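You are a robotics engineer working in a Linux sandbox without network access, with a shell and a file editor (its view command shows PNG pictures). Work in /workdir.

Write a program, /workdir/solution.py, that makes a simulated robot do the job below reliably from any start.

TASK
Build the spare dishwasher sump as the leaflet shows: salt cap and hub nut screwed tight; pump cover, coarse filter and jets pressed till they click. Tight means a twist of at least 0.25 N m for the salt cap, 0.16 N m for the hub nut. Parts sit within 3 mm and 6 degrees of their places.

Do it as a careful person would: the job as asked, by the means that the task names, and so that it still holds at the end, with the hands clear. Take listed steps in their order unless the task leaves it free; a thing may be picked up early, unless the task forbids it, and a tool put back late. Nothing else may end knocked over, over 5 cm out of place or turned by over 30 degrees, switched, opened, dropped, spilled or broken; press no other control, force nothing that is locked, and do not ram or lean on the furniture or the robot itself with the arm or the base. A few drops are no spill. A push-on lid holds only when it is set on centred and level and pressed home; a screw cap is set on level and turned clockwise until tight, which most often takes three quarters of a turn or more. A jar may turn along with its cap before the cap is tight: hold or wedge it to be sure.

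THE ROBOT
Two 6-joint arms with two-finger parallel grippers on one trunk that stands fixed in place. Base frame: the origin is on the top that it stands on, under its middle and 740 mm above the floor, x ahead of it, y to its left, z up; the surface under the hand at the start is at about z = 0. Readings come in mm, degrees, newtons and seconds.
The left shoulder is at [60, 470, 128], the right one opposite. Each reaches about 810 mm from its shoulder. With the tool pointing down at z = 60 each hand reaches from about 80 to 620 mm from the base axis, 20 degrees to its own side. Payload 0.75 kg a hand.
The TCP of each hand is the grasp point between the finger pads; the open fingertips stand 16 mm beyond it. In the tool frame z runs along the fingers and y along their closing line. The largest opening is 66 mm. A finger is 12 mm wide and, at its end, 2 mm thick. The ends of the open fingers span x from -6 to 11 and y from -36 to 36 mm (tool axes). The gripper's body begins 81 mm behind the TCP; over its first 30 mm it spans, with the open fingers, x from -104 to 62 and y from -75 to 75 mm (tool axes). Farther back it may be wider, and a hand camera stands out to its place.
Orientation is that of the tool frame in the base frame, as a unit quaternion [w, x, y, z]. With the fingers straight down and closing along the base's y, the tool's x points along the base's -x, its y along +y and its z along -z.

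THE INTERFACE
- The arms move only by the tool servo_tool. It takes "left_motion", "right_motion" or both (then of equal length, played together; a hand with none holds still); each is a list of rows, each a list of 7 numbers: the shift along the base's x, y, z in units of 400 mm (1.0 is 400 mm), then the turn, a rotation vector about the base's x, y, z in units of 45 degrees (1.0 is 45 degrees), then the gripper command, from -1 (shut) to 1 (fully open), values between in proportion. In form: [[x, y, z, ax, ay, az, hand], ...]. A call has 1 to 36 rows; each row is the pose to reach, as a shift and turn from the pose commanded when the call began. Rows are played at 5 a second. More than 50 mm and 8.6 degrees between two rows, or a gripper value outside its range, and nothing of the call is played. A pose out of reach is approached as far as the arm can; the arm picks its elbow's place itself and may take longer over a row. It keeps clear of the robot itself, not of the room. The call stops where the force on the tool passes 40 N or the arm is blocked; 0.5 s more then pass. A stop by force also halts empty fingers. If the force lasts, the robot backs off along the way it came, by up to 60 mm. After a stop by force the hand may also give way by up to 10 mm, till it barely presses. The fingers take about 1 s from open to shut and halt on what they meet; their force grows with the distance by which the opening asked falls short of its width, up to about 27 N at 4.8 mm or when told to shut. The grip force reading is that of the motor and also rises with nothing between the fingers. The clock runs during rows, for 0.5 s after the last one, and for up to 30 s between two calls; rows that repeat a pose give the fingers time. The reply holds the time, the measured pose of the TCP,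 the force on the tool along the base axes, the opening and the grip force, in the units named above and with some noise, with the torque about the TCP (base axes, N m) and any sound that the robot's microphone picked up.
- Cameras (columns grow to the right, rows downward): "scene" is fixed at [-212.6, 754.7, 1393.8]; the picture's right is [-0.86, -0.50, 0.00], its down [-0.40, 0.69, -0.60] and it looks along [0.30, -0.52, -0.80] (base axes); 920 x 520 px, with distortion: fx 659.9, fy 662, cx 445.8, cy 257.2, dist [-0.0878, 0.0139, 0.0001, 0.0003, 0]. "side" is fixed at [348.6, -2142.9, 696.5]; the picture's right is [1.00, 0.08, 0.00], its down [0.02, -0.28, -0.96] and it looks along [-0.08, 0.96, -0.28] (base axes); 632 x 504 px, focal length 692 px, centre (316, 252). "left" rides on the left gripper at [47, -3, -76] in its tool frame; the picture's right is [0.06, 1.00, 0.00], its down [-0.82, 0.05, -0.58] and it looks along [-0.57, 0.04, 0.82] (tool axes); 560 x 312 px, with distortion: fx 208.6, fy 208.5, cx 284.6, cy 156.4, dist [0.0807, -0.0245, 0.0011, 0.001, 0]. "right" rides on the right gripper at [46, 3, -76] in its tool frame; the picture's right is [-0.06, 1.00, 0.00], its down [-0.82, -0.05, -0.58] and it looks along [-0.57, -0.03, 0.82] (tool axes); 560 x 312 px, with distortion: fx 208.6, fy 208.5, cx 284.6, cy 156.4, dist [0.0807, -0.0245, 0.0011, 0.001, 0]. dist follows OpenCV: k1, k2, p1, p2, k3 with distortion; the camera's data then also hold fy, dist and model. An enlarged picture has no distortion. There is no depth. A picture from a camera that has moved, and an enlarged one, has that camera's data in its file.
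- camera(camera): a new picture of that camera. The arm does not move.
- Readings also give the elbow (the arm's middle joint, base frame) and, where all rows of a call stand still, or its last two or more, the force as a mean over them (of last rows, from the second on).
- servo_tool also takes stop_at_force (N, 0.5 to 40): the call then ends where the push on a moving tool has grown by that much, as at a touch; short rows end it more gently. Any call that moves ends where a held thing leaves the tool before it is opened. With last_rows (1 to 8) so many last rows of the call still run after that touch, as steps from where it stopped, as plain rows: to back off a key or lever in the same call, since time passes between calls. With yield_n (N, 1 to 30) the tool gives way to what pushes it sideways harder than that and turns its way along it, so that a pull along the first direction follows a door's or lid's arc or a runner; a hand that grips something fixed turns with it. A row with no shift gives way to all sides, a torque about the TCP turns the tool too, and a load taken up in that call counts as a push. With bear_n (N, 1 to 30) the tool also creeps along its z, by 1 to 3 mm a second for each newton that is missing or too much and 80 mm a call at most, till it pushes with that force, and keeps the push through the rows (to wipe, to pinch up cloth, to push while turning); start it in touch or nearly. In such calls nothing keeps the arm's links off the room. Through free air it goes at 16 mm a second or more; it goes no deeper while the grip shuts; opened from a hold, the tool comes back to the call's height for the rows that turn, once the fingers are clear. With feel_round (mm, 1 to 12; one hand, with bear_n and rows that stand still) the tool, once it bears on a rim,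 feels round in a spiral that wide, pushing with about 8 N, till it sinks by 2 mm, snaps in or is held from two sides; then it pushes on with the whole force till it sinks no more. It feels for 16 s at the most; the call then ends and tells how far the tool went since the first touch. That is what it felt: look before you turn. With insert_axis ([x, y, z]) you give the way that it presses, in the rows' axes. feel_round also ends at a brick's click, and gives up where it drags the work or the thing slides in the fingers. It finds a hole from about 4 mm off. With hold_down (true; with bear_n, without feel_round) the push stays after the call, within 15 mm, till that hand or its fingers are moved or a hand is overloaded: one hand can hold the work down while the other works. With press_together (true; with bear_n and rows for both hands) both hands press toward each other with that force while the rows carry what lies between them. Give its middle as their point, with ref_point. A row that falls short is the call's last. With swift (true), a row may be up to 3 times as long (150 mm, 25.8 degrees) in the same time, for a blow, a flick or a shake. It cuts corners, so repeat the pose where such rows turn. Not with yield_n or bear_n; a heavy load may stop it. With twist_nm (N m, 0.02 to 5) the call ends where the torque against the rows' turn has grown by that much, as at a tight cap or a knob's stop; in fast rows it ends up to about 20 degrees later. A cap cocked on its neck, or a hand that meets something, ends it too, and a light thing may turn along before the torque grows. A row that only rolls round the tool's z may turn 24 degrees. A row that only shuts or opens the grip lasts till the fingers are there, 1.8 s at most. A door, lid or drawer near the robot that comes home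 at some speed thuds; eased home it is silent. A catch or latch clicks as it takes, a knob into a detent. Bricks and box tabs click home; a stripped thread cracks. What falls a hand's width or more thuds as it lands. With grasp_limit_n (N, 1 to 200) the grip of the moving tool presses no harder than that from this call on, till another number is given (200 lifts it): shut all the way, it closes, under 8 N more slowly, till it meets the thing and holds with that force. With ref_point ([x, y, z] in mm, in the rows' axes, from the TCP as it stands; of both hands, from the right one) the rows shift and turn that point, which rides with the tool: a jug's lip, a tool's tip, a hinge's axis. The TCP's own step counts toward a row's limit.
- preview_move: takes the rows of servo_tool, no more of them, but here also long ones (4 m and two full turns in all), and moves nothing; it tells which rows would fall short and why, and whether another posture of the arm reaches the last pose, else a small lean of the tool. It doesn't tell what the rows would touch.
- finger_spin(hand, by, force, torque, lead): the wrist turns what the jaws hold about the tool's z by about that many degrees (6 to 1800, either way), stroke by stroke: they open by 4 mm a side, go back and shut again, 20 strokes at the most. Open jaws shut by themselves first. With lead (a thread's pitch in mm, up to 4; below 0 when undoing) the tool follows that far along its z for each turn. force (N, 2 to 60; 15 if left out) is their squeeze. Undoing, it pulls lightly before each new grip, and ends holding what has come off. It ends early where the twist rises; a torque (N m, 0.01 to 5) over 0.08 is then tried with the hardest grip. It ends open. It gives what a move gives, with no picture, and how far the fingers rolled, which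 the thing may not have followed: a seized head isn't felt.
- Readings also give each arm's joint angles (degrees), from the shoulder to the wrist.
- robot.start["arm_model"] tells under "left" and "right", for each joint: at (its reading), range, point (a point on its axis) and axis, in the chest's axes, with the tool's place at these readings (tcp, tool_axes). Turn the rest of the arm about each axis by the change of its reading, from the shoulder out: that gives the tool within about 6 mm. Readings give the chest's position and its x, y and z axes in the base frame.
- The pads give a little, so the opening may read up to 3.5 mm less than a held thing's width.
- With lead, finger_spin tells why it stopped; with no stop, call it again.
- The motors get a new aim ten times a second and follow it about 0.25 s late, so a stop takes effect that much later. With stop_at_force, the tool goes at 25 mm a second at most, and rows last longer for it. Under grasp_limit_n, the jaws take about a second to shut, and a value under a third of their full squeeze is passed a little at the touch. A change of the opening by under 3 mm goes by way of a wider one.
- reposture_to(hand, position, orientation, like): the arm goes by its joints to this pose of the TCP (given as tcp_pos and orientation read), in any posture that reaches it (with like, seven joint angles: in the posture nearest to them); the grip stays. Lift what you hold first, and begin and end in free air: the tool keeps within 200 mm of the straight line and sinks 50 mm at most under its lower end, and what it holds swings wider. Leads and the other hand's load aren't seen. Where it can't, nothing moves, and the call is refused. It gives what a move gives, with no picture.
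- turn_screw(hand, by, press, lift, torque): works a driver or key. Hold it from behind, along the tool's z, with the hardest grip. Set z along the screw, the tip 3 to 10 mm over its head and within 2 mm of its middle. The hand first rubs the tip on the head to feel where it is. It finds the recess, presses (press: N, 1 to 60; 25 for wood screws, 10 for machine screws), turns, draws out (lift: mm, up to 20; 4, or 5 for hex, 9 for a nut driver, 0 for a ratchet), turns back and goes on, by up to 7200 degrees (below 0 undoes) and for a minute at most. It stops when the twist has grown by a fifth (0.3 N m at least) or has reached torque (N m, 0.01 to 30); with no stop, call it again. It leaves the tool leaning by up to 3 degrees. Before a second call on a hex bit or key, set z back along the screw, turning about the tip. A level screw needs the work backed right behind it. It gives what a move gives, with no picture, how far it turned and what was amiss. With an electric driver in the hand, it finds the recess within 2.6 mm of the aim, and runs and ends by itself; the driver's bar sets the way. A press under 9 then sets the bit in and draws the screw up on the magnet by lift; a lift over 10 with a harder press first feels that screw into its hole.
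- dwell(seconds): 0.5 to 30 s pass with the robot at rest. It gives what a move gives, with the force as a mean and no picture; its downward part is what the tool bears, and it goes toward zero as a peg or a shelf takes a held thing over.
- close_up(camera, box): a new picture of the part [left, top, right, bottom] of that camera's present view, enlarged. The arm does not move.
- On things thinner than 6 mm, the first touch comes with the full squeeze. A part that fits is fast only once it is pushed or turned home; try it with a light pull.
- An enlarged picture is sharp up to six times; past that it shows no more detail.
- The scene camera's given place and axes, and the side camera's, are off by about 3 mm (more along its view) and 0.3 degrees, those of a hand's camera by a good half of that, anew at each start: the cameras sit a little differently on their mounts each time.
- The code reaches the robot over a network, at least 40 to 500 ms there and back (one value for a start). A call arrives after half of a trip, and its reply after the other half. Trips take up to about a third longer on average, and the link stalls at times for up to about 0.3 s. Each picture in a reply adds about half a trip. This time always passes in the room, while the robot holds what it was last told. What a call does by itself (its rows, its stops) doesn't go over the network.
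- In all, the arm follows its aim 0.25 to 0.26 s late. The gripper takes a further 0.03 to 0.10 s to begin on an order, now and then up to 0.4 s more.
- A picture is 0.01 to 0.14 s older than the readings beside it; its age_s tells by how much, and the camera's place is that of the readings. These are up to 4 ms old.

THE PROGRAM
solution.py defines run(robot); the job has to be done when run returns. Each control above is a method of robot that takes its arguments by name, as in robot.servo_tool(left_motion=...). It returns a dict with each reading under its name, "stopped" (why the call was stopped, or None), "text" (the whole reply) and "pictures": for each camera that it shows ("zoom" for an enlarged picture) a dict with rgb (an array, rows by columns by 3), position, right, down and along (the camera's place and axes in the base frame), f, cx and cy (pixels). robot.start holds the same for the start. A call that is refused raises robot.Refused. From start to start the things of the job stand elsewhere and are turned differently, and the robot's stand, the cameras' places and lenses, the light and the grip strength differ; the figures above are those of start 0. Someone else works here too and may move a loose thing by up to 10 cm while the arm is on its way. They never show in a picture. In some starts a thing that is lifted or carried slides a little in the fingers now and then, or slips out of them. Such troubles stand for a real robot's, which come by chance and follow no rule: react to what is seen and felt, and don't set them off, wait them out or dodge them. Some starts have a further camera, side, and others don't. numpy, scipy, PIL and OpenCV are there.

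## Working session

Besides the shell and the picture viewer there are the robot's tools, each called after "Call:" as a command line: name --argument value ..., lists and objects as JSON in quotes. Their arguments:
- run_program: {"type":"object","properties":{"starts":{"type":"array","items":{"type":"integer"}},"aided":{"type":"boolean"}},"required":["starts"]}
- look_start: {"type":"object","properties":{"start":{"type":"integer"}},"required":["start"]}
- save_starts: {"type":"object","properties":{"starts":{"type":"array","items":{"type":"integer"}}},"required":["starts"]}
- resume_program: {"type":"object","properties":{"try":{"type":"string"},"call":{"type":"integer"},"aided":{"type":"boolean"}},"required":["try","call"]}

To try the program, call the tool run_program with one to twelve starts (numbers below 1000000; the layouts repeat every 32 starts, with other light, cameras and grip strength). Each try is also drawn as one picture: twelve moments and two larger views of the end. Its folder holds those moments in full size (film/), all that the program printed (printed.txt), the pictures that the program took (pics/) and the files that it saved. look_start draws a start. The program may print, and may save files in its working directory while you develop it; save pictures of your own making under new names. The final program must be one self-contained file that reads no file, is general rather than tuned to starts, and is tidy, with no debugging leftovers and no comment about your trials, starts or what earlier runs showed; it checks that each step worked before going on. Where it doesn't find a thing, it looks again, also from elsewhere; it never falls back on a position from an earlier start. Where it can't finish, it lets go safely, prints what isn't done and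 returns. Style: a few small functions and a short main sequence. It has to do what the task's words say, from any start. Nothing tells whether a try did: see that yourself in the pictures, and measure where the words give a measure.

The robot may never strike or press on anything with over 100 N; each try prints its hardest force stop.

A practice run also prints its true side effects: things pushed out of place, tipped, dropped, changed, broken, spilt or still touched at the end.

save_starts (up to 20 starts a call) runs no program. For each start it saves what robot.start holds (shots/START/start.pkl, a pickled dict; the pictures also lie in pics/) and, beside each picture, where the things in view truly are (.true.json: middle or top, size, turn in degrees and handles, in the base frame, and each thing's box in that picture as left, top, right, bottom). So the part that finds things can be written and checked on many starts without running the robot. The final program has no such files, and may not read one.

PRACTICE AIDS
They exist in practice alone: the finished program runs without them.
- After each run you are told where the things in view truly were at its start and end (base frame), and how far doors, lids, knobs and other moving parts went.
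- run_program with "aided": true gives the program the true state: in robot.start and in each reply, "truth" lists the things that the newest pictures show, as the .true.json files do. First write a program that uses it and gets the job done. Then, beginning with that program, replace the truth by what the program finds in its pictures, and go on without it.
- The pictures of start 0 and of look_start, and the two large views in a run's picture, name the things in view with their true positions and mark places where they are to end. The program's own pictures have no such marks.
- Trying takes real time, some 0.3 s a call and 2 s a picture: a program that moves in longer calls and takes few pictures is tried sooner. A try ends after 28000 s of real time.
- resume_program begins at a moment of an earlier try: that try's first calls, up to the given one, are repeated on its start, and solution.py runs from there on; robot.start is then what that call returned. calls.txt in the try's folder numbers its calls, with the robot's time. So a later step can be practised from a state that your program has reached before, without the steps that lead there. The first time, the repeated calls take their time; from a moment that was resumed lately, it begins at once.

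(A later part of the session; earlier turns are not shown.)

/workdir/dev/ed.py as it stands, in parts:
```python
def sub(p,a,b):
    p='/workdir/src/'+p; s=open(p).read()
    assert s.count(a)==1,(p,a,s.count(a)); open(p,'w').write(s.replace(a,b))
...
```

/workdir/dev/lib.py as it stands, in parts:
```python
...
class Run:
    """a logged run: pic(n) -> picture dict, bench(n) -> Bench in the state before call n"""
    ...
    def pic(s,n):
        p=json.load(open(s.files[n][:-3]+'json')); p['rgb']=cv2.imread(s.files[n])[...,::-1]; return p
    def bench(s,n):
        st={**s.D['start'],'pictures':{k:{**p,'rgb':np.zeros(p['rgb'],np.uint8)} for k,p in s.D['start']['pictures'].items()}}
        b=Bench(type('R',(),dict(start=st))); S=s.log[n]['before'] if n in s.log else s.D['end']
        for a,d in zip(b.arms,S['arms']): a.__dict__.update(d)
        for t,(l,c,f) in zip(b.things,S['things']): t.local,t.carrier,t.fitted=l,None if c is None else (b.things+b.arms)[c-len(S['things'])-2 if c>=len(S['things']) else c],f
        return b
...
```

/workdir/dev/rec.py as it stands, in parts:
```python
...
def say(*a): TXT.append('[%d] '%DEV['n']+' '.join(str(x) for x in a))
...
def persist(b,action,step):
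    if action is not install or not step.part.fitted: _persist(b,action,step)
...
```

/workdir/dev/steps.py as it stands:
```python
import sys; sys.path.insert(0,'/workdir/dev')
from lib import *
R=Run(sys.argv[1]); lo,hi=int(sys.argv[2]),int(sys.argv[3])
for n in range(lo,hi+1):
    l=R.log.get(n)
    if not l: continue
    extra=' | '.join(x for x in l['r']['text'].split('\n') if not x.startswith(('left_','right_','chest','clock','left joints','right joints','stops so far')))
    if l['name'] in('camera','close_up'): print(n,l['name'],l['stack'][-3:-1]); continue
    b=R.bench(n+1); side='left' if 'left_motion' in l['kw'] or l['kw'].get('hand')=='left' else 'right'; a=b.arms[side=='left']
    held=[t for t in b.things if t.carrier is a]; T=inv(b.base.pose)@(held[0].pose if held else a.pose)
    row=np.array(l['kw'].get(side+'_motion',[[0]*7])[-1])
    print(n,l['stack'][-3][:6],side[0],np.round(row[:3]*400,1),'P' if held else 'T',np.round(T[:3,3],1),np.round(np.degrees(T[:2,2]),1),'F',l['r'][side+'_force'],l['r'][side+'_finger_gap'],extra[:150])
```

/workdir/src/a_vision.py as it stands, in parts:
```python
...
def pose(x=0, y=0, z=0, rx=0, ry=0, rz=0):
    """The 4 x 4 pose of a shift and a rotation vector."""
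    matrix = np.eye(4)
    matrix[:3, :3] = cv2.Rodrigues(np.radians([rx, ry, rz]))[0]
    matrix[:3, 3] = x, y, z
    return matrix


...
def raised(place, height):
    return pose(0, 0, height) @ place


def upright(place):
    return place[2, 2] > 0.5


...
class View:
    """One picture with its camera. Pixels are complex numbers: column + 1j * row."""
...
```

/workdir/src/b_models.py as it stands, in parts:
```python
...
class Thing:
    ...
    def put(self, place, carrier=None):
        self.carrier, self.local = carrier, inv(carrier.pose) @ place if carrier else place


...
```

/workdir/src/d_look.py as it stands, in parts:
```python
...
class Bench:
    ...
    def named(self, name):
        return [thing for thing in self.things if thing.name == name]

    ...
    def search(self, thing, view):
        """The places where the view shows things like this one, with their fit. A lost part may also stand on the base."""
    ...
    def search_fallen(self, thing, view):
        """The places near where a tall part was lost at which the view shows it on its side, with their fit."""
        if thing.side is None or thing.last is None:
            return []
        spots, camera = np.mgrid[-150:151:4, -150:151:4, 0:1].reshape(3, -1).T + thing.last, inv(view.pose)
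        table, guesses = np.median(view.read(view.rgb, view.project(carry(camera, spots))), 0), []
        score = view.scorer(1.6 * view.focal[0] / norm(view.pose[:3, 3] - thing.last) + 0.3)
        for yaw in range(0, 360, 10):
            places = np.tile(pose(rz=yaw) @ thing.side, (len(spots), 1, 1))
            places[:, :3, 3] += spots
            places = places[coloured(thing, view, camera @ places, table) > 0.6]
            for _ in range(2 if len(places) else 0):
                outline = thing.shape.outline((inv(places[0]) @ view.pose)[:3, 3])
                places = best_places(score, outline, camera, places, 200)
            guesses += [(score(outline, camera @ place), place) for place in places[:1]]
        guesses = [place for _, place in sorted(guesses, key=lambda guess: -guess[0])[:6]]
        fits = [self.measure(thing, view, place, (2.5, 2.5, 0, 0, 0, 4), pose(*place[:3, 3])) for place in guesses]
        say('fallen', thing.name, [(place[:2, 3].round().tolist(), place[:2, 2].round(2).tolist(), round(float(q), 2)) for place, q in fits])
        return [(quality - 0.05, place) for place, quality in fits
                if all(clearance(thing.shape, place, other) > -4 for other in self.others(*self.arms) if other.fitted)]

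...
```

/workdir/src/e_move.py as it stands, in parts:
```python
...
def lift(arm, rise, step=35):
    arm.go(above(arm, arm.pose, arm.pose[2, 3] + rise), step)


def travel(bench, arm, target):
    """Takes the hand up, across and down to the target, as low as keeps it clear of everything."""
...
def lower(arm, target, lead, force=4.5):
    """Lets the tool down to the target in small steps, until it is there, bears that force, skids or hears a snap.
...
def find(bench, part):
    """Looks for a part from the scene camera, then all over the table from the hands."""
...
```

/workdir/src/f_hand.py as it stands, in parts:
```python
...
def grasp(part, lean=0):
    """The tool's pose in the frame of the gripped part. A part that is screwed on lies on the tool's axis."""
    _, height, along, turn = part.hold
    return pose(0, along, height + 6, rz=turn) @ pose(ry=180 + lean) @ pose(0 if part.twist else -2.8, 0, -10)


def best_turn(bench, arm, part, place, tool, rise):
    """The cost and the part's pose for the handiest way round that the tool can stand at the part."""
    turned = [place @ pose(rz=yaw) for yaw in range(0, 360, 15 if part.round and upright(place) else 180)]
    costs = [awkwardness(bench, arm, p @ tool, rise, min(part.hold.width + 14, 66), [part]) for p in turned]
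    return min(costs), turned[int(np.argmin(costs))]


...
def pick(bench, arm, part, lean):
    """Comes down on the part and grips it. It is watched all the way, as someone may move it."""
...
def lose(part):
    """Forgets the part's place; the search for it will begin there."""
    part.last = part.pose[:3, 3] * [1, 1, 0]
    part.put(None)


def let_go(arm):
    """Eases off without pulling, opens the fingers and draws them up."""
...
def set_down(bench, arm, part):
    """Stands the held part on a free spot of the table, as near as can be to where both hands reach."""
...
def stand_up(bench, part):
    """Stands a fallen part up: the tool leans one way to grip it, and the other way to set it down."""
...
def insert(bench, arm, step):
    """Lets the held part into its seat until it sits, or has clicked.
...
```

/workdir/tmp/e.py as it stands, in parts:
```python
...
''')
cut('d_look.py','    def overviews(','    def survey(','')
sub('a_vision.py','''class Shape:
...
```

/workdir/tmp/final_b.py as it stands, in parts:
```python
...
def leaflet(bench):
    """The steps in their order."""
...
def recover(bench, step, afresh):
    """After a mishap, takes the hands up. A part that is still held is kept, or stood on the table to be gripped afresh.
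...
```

View /workdir/tmp/a.png

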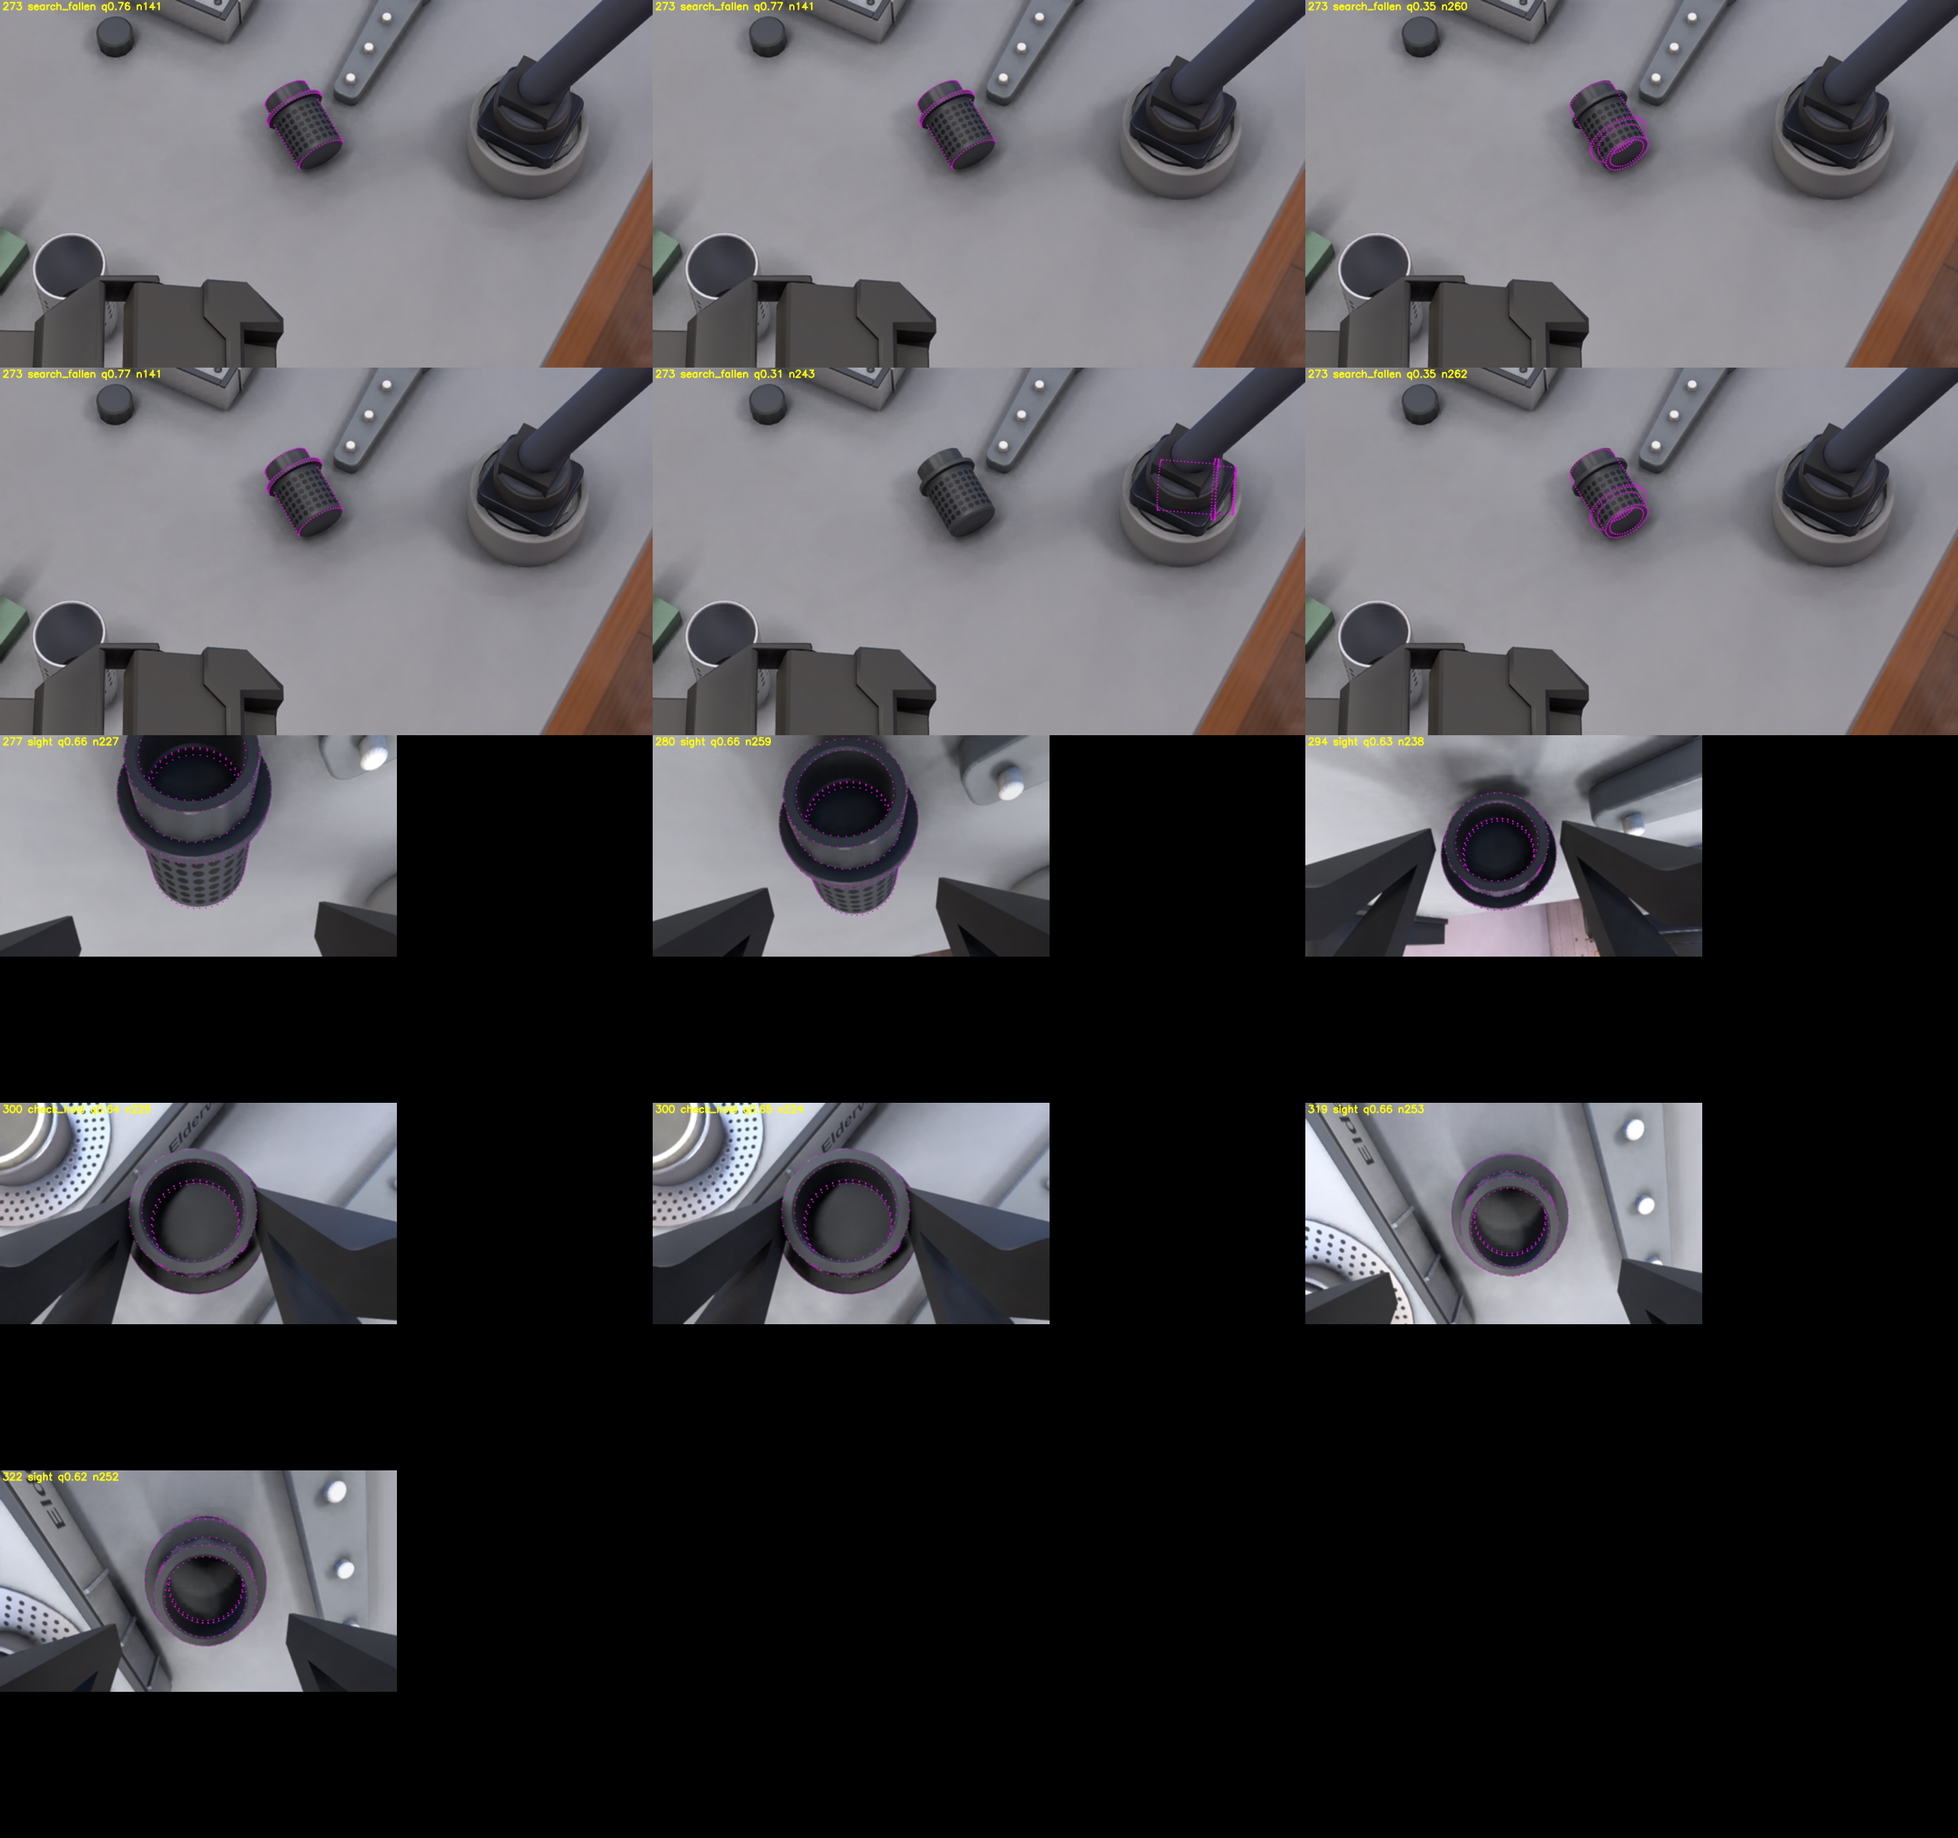

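```bash
cd /workdir && cp -r src tmp/src_ctx9c && grep -n "PLAN fine\|check pump cover" runs/035_start2023/say.txt | cut -c1-80; cat > dev/fall2.py <<'E'
import sys; sys.path.insert(0,'/workdir/dev')
import lib
from lib import *
lib.say=lambda *a:None
for run in sys.argv[1:]:
    R=Run(run); n0=[l['n'] for l in R.D['log'] if 'install' in l['stack']][0]
    for name in 'fine filter','coarse filter':
        b=R.bench(n0); part=b.named(name)[0]; P=part.pose; lose(part); part.last=part.last+[30,20,0]
        ns=[l['n'] for l in R.D['log'] if l['name']=='close_up' and l['kw']['camera']=='scene' and l['n']<n0]
        if len(ns)<3 or P is None: continue
        v=View(R.pic(ns[2])); s=b.search(part,v); f=b.search_fallen(part,v)
        print(run,name,P[:2,3].round(),[(round(q,2),p[:2,3].round().tolist()) for q,p in s[:1]],[(round(q,2),p[:2,3].round().tolist()) for q,p in sorted(f,key=lambda x:-x[0])[:1]],flush=True)
E
(python3 dev/fall2.py 032_start200{0,1,2,3,4,5} > tmp/r1.txt 2>&1) & python3 dev/fall2.py 032_start20{06,07,08,09,10,11} > tmp/r2.txt 2>&1; wait; cat tmp/r1.txt tmp/r2.txt | sed 's/np.float64//g'
```

```text
14:[113] check pump cover [ 0.24  0.47 -0.15  0.51  0.33  0.  ] 0.79 snap base [
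15:[113] PLAN fine filter 10.0 left 0
032_start2000 fine filter [168. 107.] [((0.62), [168.0, 107.0])] []
032_start2000 coarse filter [196. 191.] [((0.75), [196.0, 191.0])] [((0.23), [309.0, 212.0])]
032_start2001 fine filter [183.  93.] [((0.64), [183.0, 93.0])] [((0.43), [331.0, 135.0])]
032_start2001 coarse filter [215. 193.] [((0.73), [215.0, 193.0])] [((0.33), [280.0, 154.0])]
032_start2002 fine filter [185. 103.] [((0.69), [185.0, 103.0])] [((0.29), [341.0, 203.0])]
032_start2002 coarse filter [125. 196.] [((0.73), [125.0, 196.0])] [((0.16), [244.0, 78.0])]
032_start2003 fine filter [207. 101.] [((0.67), [207.0, 101.0])] [((0.35), [217.0, 86.0])]
032_start2003 coarse filter [174. 221.] [((0.76), [174.0, 221.0])] [((0.26), [305.0, 160.0])]
032_start2004 fine filter [203.  76.] [((0.66), [203.0, 76.0])] [((0.17), [318.0, 202.0])]
032_start2004 coarse filter [160. 163.] [((0.79), [160.0, 163.0])] [((0.58), [149.0, 165.0])]
032_start2005 fine filter [233. 152.] [((0.69), [233.0, 152.0])] [((0.32), [216.0, 150.0])]
032_start2005 coarse filter [114. 168.] [((0.7), [114.0, 168.0])] [((0.22), [54.0, 137.0])]
032_start2006 fine filter [212. 112.] [((0.71), [212.0, 112.0])] [((0.35), [341.0, 166.0])]
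032_start2006 coarse filter [149. 200.] [((0.77), [149.0, 200.0])] [((0.3), [298.0, 190.0])]
032_start2007 fine filter [169.  95.] [((0.69), [169.0, 95.0])] [((0.35), [344.0, 175.0])]
032_start2007 coarse filter [154. 198.] [((0.78), [154.0, 198.0])] [((0.32), [305.0, 207.0])]
032_start2008 fine filter [220.  86.] [((0.71), [219.0, 86.0])] [((0.28), [345.0, 141.0])]
032_start2008 coarse filter [196. 203.] [((0.78), [196.0, 203.0])] [((0.28), [305.0, 169.0])]
032_start2009 fine filter [272. 164.] [((0.68), [272.0, 164.0])] [((0.49), [286.0, 153.0])]
032_start2009 coarse filter [146. 149.] [((0.75), [146.0, 149.0])] [((0.18), [334.0, 141.0])]
032_start2010 fine filter [203. 134.] [((0.65), [203.0, 134.0])] [((0.5), [355.0, 185.0])]
032_start2010 coarse filter [209. 220.] [((0.53), [209.0, 220.0])] [((0.36), [304.0, 197.0])]
032_start2011 fine filter [265. 133.] [((0.64), [265.0, 133.0])] [((0.49), [376.0, 213.0])]
032_start2011 coarse filter [102.  88.] [((0.68), [102.0, 88.0])] [((0.33), [90.0, 105.0])]
```

```bash
cd /workdir && python3 - <<'E'
import sys; sys.path.insert(0,'/workdir/dev')
from ed import *
sub('d_look.py','return [(quality - 0.05, place)','return [(quality - 0.1, place)')
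E
cat > tests/fallen2.py <<'E'
def lay(b,part,yaw,spot):
    T=pose(*spot,0,0,0,yaw)@part.side
    opts=[(best_turn(b,a,part,part.pose,grasp(part,l),60)[0]+best_turn(b,a,part,T,grasp(part,l),40)[0],a,l) for a in b.arms for l in (45,-45,57,-57)]
    c,a,l=min(opts,key=lambda o:o[0]); say('LAY',yaw,c,a.name,l)
    if c>150: return False
    pick(b,a,part,l); lift(a,40)
    T=best_turn(b,a,part,T,inv(part.local),40)[1]
    travel(b,a,raised(T@inv(part.local),30)); lower(a,raised(T@inv(part.local),-8),22)
    part.put(T); let_go(a); lose(part); return True
def test(b):
    step=leaflet(b)[2]; part=step.part
    for yaw in 100,-80,10,190:
        try:
            if not lay(b,part,yaw,(235,125)): continue
            find(b,part); say('FOUND',part.pose[:3,2],part.pose[:3,3])
            if not upright(part.pose): stand_up(b,part)
        except Trouble as e:
            say('TROUBLE',e); recover(b,step,False)
            if part.carrier: set_down(b,part.carrier,part)
            if part.pose is None or not upright(part.pose): break
    persist(b,install,step)
E
python3 mk.py tests/fallen2.py 035_start2023 113
```

```text
(no output)
```

Call:
resume_program --try "035_start2023" --call 113

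```text
start 2023: the program ran to its end; ended at 632 s after 235 calls; force stops 0; side effects: none; picture: runs/047_start2023/film.png
truly, at the start (base frame, mm): sump base middle [368.0, -94.0, 66.0], turned -86.0 degrees; pump impeller middle [222.0, -276.0, 14.0], turned -67.0 degrees; fine filter middle [227.0, 117.0, 25.0], turned -95.0 degrees; flat sieve middle [382.0, 196.0, 8.0], turned -76.0 degrees; salt seal middle [445.0, -290.0, 4.0], turned -90.0 degrees; thrust ring middle [286.0, -293.0, 5.0], turned -86.0 degrees; spray arm middle [163.0, -92.0, 12.0], turned -87.0 degrees; hub washer middle [375.0, -289.0, 4.0], turned -83.0 degrees; pump cover middle [86.0, -315.0, 14.0], turned -128.0 degrees; coarse filter middle [125.0, 110.0, 32.0], turned -108.0 degrees; salt cap middle [558.0, -371.0, 10.0], turned -90.0 degrees; hub nut middle [360.0, 91.0, 10.0], turned -102.0 degrees; blue jet middle [331.0, -295.0, 8.0], turned -72.0 degrees; blue jet middle [156.0, -372.0, 8.0], turned -81.0 degrees; blue jet middle [204.0, -330.0, 8.0], turned -99.0 degrees; blue jet middle [308.0, -423.0, 8.0], turned -68.0 degrees
truly, at the end (base frame, mm): sump base middle [368.0, -94.0, 66.0], turned -86.0 degrees; pump impeller middle [329.0, -173.0, 24.0], turned -92.0 degrees; fine filter middle [343.0, -10.0, 35.0], turned 178.0 degrees; flat sieve middle [382.0, 196.0, 8.0], turned -76.0 degrees; salt seal middle [445.0, -290.0, 4.0], turned -90.0 degrees; thrust ring middle [286.0, -293.0, 5.0], turned -86.0 degrees; spray arm middle [163.0, -92.0, 12.0], turned -87.0 degrees; hub washer middle [375.0, -289.0, 4.0], turned -83.0 degrees; pump cover middle [329.0, -173.0, 47.0], turned -153.0 degrees; coarse filter middle [125.0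, 110.0, 32.0], turned -108.0 degrees; salt cap middle [558.0, -371.0, 10.0], turned -90.0 degrees; hub nut middle [360.0, 91.0, 10.0], turned -102.0 degrees; blue jet middle [331.0, -295.0, 8.0], turned -72.0 degrees; blue jet middle [156.0, -372.0, 8.0], turned -81.0 degrees; blue jet middle [204.0, -330.0, 8.0], turned -99.0 degrees; blue jet middle [308.0, -423.0, 8.0], turned -68.0 degrees
Trying again: the left hand has no free way to [305. 615. 255.].
Trying again: the left hand has no free way to [305. 615. 255.].
Trying again: the left hand has no free way to [305. 615. 255.].
calls 348 cpu 93
```

```bash
cd /workdir && cut -c1-330 runs/047_start2023/say.txt; python3 dev/steps.py 047_start2023 114 348 | grep -v "lower\|close_up" | cut -c1-170 | head -70
```

```text
[113] LAY 100 49.21284811139239 left 57
[119] look43 fine filter [ 0.79  2.44 -2.94  0.    0.    0.  ] 0.84
[122] look36 fine filter [-0.27  0.37 -3.2   0.    0.    0.  ] 0.77
[133] look33 fine filter [-0.13  0.04 -3.32  0.    0.    0.  ] 0.73
[157] fallen fine filter [([245.0, 93.0], [-0.21, 0.98], 0.72), ([234.0, 145.0], [0.22, -0.98], 0.67), ([245.0, 93.0], [-0.22, 0.98], 0.72), ([234.0, 91.0], [-0.08, 1.0], 0.39), ([393.0, 192.0], [-0.73, 0.69], 0.5), ([233.0, 145.0], [0.22, -0.97], 0.65)]
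[157] FOUND [-0.21  0.98  0.  ] [245.15  93.32  26.  ]
[157] STAND fine filter 52.03120544745423 left 57
[161] look43 fine filter [ 2.58 -0.72  1.37 -0.    0.    0.16] 0.64
[164] look36 fine filter [-0.25  0.45  1.49  0.    0.   -0.05] 0.69
[178] look33 fine filter [ 0.69 -0.35  0.86 -0.   -0.    0.89] 0.64
[186] hold fine filter 50.3 [ 1.9   0.07 -0.18  0.37  1.09  0.77] 0.71 0
[200] down fine filter [235.   0.] [-0.73 -0.01 -1.41  0.28 -0.43 -0.24] [39, 43, 39, 39, 45, 49, 59, 39, 58, 76, 52, 65, 39, 50, 119, 41]
[203] LAY -80 1.3142732469286387 left -57
[211] look43 fine filter [-0.58  5.42 -0.09  0.    0.    0.  ] 0.98
[214] look36 fine filter [ 0.13 -3.61 -1.29  0.    0.    0.  ] 0.84
[225] look33 fine filter [-1.42  2.39 -0.25  0.    0.    0.  ] 0.69
[245] TROUBLE the left hand has no free way to [305. 615. 255.]
[246] TROUBLE the left hand has no free way to [305. 615. 255.]
[247] TROUBLE the left hand has no free way to [305. 615. 255.]
[248] TROUBLE the left hand has no free way to [305. 615. 255.]
[252] fallen fine filter [([237.0, 103.0], [-0.18, 0.98], 0.53), ([228.0, 149.0], [0.18, -0.98], 0.62), ([237.0, 103.0], [-0.18, 0.98], 0.53), ([236.0, 107.0], [0.18, -0.98], 0.41), ([280.0, 284.0], [0.74, -0.68], 0.43), ([126.0, 246.0], [-0.21, -0.98], 0.32)]
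[252] STAND fine filter 17.398941063809847 right 45
[256] look43 fine filter [ 1.48  3.61  0.7  -0.   -0.   -1.  ] 0.62
[259] look36 fine filter [ 0.4  -1.07  1.3   0.    0.   -0.13] 0.62
[273] look33 fine filter [-0.13 -0.58  1.36  0.    0.    0.07] 0.73
[281] hold fine filter 50.3 [-0.85  0.09  1.68 -0.22  0.41 -0.25] 0.75 0
[295] down fine filter [235.   0.] [ 1.12  2.9  -1.79  0.54 -0.51  0.05] [1, 1, 1, 1, 2, 1, 1, 1, 3, 3, 1, 4, 1, 2, 2, 1]
[297] PLAN fine filter 5.3 right 0
[304] look43 fine filter [1.42 0.04 0.24 0.   0.   0.  ] 0.84
[307] look36 fine filter [0.1  0.02 0.17 0.   0.   0.  ] 0.81
[320] look33 fine filter [-0.12 -0.04  0.11  0.    0.    0.  ] 0.78
[327] hold fine filter 50.8 [ 0.08  0.21 -0.35 -0.24  0.35  0.  ] 0.73 0
[344] seated fine filter [ 1.15  1.38 -0.19] 6.2 
[348] check fine filter [ 0.79  1.09 -0.5   0.37 -0.62  0.  ] 0.85  base [ 381.65 -103.6     4.14]
114 travel r [ -0.6  -1.5 171.7] T [-45.1 -73.9 277.8] [ 0.7 -0.1] F [-8.6, -9.2, -7.6] 30.1 
115 travel r [ -52.  -246.9   -8.4] T [-112.2 -312.9  273.7] [ 0.6 -1.1] F [7.3, 2.5, 5.0] 30.1 
116 pick l [0. 0. 0.] T [-24.1 722.3 264.7] [ 0.5 -1.3] F [-0.1, 0.5, 0.7] 65.8 
117 travel l [ -59.1 -480.8   15. ] T [-121.4  234.   261.3] [-27.4 -38.4] F [-6.6, 4.9, -2.7] 65.8 
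118 travel l [  10.3   -8.2 -160.4] T [-118.   229.   103.8] [-27.1 -40. ] F [3.4, -1.5, 3.1] 65.8 
120 pick l [0. 0. 0.] T [-118.2  229.1  103.4] [-27. -40.] F [2.6, -0.9, 2.7] 65.8 
121 pick l [ -1.2   3.1 -29.7] T [-123.1  233.5   75.3] [-27.4 -39.6] F [2.6, -0.1, 4.8] 65.8 
134 grip_p l [0. 0. 0.] P [-126.9  225.7    0. ] [ 0. -0.] F [-2.4, 1.7, 4.9] 50.8 
135 lift l [-2.7  0.9 40.7] P [-131.3  230.    30.8] [ 1.2 -1.1] F [-0.1, -0.3, -7.1] 50.8 
136 travel l [ -8.6   4.1 135.5] P [-127.5  228.   164. ] [ 1.2 -1.1] F [0.0, -1.4, -5.7] 50.8 
137 travel l [-20.9  26.8 -16.5] P [-126.2  211.6  209.7] [-6.2 57. ] F [6.4, -6.2, 2.8] 50.8 
138 travel l [   6.3    2.  -151.7] P [-127.   214.8   63. ] [-5.4 57. ] F [1.5, -0.4, 3.3] 50.8 
152 let_go l [-0.1  0.2  1.9] T [-127.9  255.4   34.8] [  3.9 -31.6] F [0.5, -2.3, 6.9] 50.8 
153 let_go l [0. 0. 0.] T [-129.   257.4   32.3] [  3.7 -31.2] F [0.5, -0.3, 1.5] 60.7 
154 lift l [-2.6  2.  48.4] T [-130.6  264.1   71.8] [  3. -30.] F [1.0, 0.5, -7.1] 60.7 
155 travel l [ -7.3   0.1 182.8] T [-129.2  260.4  254.7] [  3.  -30.1] F [0.0, 0.3, -5.4] 60.7 
156 travel l [ 78.6 451.2   2. ] T [-24.6 718.  260.1] [-0.  -1.8] F [-4.7, -4.1, -5.8] 60.7 
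158 pick l [0. 0. 0.] T [-24.4 719.6 261. ] [ 0.  -1.5] F [-3.2, -1.2, -2.2] 65.7 
159 travel l [ -73.9 -456.2   -3.1] T [-124.3  257.   259.3] [  5.  -29.7] F [-4.4, 6.5, -3.3] 65.7 
160 travel l [   4.4   -5.3 -168. ] T [-125.7  251.4   97.3] [  4.5 -31.6] F [1.3, 0.0, 4.6] 65.7 
162 pick l [0. 0. 0.] T [-125.8  251.7   96.8] [  4.4 -31.7] F [0.8, -0.7, 4.1] 65.7 
163 pick l [  1.6  -0.9 -19.9] T [-126.5  249.3   76.8] [  4.6 -31. ] F [1.6, -1.1, 4.4] 65.7 
179 grip_p l [0. 0. 0.] P [-118.2  206.    26. ] [-9.1 56.6] F [-0.9, -0.7, 3.3] 50.3 
180 lift l [-2.   1.6 43.8] P [-120.   212.3   58.3] [-9.4 56.5] F [1.4, 0.0, -7.1] 50.3 
181 travel l [-2.6  0.1 59.7] P [-120.1  211.4  118.3] [-9.3 56.5] F [0.4, -1.2, -6.4] 50.3 
182 travel l [44.9 -0.6  1.9] P [-76.3 208.4 124.4] [-9.3 56.5] F [-5.6, 5.6, -1.4] 50.3 
183 travel l [   2.5 -130.9  -17.4] P [-83.6 109.   84.6] [ 0.1 -0.3] F [-1.0, 17.9, -1.5] 50.3 
184 travel l [-54.6   1.5   1.7] P [-139.6  111.7   77.3] [-0.5 -1.2] F [0.9, -18.0, -2.4] 50.3 
185 travel l [  1.6   5.5 -50.8] P [-138.1  115.5   34.1] [0.1 1.3] F [-1.2, -7.1, 1.1] 50.3 
201 let_go l [-0. -0.  2.] T [-148.2  110.1   41.1] [43.  20.5] F [-0.8, 3.4, 8.1] 50.3 
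202 let_go l [0. 0. 0.] T [-148.3  111.1   37.2] [42.7 20.9] F [0.4, 2.3, 3.8] 60.3 
203 lift l [-0.3 -1.2 48.9] T [-148.8  114.7   68.7] [42.5 22.1] F [0.9, -1.4, -6.2] 60.3 
204 pick l [0. 0. 0.] T [-148.2  113.8   71.8] [42.6 21.9] F [0.6, -1.4, -4.6] 66.0 
205 travel l [-0.2 -1.3 46.9] T [-147.6  110.9  117.8] [42.5 21.9] F [-0.7, -5.5, -5.7] 66.0 
206 travel l [51.2  3.4  0.9] T [-95.3 110.8 123.2] [42.3 22.3] F [0.7, -7.9, -2.1] 66.0 
207 travel l [ 11.9 -11.2  19. ] T [-91.3 116.1 122.3] [ -3.6 -49.2] F [8.7, -8.3, -2.8] 66.0 
208 go l [-1.9  1.5 -6.5] T [-93.8 117.2 121.2] [  8.9 -47.2] F [6.5, -8.8, -4.1] 66.0 
209 travel l [-43.2  -0.6  -0.5] T [-138.9  120.5  120.6] [  9.1 -47.3] F [5.8, -8.7, -4.2] 66.0 
210 travel l [  1.4   1.  -15.1] T [-138.8  122.8  114.9] [  9.5 -47.6] F [0.9, -1.6, 4.8] 66.0 
212 pick l [0. 0. 0.] T [-139.1  122.9  113.8] [  9.5 -47.6] F [-1.2, 0.2, 3.9] 66.0 
213 pick l [  2.2   4.4 -34.6] T [-143.2  127.1   78.7] [  8.5 -47.2] F [1.3, -1.7, 5.0] 66.0 
226 grip_p l [0. 0. 0.] P [-139.7  119.1    0. ] [-0.  0.] F [0.9, 0.0, 1.5] 50.5 
227 lift l [-4.4 -1.3 39.9] P [-141.9  126.4   25.7] [ 0.8 -1.8] F [0.3, 0.2, -8.7] 50.5 
228 travel l [-5.1 -0.9 29. ] P [-143.7  126.    56.5] [ 0.9 -1.7] F [1.3, -0.2, -7.2] 50.5 
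229 travel l [-10.8  71.6   1.8] P [-132.3  229.9   88.4] [  1.9 -47.9] F [-8.4, 9.5, -2.1] 50.5 
230 go l [ -2.3  29.8 -19.6] P [-131.3  263.4  102.2] [  5.4 -57. ] F [-4.2, 9.9, -1.4] 50.5 
231 travel l [ -0.    0.5 -46.4] P [-131.   262.6   58.3] [  5.3 -57.1] F [1.5, -1.9, 3.7] 50.5 
244 let_go l [0. 0. 0.] T [-127.   216.3   23.7] [-3.2 31.4] F [-0.4, 2.4, 3.4] 60.4 
245 lift l [ 0.2 -0.  49.9] T [-128.5  219.2   60.1] [-3.7 32.7] F [0.3, -0.7, -5.3] 60.4 
246 lift l [ 0.4  0.1 44.9] T [-127.7  217.4  104.8] [-3.7 32.8] F [1.1, -0.7, -6.4] 60.4 
247 lift l [ 0.7  0.2 44.9] T [-127.6  215.1  150. ] [-3.8 32.8] F [-0.4, -1.0, -5.5] 60.4 
248 lift l [-10.9  22.   44.9] T [-135.   235.4  198.5] [-3.5 32.2] F [6.7, -14.6, 1.5] 60.4 
249 lift l [-36.2  69.   45. ] T [-156.8  290.4  236.3] [-3.2 32. ] F [6.1, -13.0, 2.5] 60.4 left hand out of reach, approached as far as the arm can: row 8 (row 8: joint
250 travel l [-24.4  46.8  18.7] T [-176.1  339.7  256.4] [-3.3 31.5] F [4.8, -9.5, 4.3] 60.4 
251 travel l [132.2 372.3  -4.3] T [-26.9 725.3 257.6] [-0.4 -0.4] F [-5.6, -4.5, -5.0] 60.4 
253 pick r [0. 0. 0.] T [-114.7 -313.7  273.4] [ 0.6 -1.2] F [1.5, -0.6, 0.3] 65.5 
254 travel r [-57.6 532.1  -1.6] T [-126.1  217.   264.5] [-5.4 41.3] F [-6.8, -14.2, -6.6] 65.5 
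255 travel r [  -5.3    0.8 -173.9] T [-129.5  218.8   98. ] [-4.3 40.8] F [1.2, 1.3, 4.4] 65.5 
257 pick r [0. 0. 0.] T [-129.6  218.9   97.4] [-4.5 40.8] F [0.9, 2.1, 3.3] 65.5 
258 pick r [  1.5   1.6 -21.2] T [-128.1  219.8   76.8] [-3.4 40.6] F [1.0, 2.5, 5.2] 65.5 
274 grip_p r [0. 0. 0.] P [-131.4  265.4   26. ] [  5.  -57.1] F [-0.4, -0.6, 4.6] 50.3 
275 lift r [ 0.8 -0.4 44.9] P [-134.7  260.2   45.3] [  5.2 -57. ] F [1.0, 2.7, -6.5] 50.3 
276 travel r [ 1.3 -0.6 75.6] P [-132.   262.9  119.2] [  4.9 -57. ] F [0.6, 0.6, -6.2] 50.3 
277 travel r [43.2 -2.8  1.3] P [-87.5 254.7 140. ] [  4.8 -57.1] F [-7.4, -13.2, -2.4] 50.3 
278 travel r [ -1.9 -98.5 -11.7] P [-90.5 115.3  80.1] [1.6 2.2] F [2.5, 15.1, -1.5] 50.3 
279 travel r [-48.9  -6.    5. ] P [-138.4  115.2   87.6] [-0.4  0.2] F [1.2, 13.4, -1.7] 50.3 
280 travel r [ -0.2   0.6 -63. ] P [-139.4  113.9   38.7] [-0.  -1.4] F [-0.7, 1.2, 3.5] 50.3 
296 let_go r [0. 0. 0.] T [-145.5  112.8   46.6] [36.3 18.3] F [-0.7, 1.9, -0.2] 60.3 
297 lift r [ 0.7 -1.  50.4] T [-147.4  106.4   73.3] [35.7 16.8] F [0.3, -0.7, -6.4] 60.3 
298 pick r [0. 0. 0.] T [-147.6  107.1   75.4] [35.8 16.9] F [0.6, 2.6, -5.0] 66.1 
```

```bash
cd /workdir && ls && wc -l src/*.py tmp/final_b.py && cat mk.py
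```

```text
dev
mk.py
pics
runs
shots
solution.py
src
start0
tests
tmp
   250 src/a_vision.py
   112 src/b_models.py
   180 src/c_arm.py
   155 src/d_look.py
   152 src/e_move.py
   354 src/f_hand.py
   120 src/y_steps.py
  1261 tmp/final_b.py
  2584 total
"""mk.py [test.py [run_dir call]] -> solution.py"""
import sys,glob,pickle,base64,zlib
core=''.join(open(f).read() for f in sorted(glob.glob('/workdir/src/[a-z]_*.py')))
if len(sys.argv)>1:
    res=None
    if len(sys.argv)>2:
        D=pickle.load(open(glob.glob(f'/workdir/runs/{sys.argv[2]}*/log.pkl')[0],'rb')); n=int(sys.argv[3])
        st=next((l['before'] for l in D['log'] if l['n']==n+1),D['end'])
        res=base64.b64encode(zlib.compress(pickle.dumps((D['start'],st,n)))).decode()
    core+=open('/workdir/dev/rec.py').read()+f'\nRESUME={res!r}\n'+open(sys.argv[1]).read()
else:
    core=''.join(l for l in core.splitlines(True) if not l.lstrip().startswith('say('))
compile(core,'solution.py','exec'); open('/workdir/solution.py','w').write(core)
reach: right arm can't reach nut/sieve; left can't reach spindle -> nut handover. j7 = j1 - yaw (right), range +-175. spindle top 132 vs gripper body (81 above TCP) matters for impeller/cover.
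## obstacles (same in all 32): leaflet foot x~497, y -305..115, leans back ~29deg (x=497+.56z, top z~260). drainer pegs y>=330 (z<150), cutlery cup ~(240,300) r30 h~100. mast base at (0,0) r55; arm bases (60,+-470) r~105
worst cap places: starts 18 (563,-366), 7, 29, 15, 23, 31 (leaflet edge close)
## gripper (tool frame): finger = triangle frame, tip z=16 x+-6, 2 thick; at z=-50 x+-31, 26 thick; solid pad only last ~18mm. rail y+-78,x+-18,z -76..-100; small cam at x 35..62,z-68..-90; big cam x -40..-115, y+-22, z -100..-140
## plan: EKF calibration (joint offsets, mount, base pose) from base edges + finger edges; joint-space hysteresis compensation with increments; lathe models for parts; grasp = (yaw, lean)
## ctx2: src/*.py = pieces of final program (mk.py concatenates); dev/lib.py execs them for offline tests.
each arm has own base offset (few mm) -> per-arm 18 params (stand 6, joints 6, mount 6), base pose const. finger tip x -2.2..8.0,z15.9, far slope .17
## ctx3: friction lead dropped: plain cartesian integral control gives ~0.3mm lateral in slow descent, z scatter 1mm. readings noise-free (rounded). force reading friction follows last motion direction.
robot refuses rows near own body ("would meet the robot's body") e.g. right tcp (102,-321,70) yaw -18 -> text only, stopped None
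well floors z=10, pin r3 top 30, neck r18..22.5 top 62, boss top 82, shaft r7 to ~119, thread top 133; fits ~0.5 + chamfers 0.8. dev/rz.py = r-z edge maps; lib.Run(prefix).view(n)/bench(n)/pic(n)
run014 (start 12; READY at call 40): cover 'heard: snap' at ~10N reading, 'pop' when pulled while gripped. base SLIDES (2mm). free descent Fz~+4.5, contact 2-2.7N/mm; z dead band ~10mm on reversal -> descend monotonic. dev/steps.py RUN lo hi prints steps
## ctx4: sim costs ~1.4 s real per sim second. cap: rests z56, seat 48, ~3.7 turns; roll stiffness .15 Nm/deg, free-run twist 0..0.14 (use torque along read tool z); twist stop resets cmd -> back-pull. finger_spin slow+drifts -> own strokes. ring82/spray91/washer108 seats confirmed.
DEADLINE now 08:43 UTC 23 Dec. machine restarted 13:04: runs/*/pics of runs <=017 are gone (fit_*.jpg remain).
```

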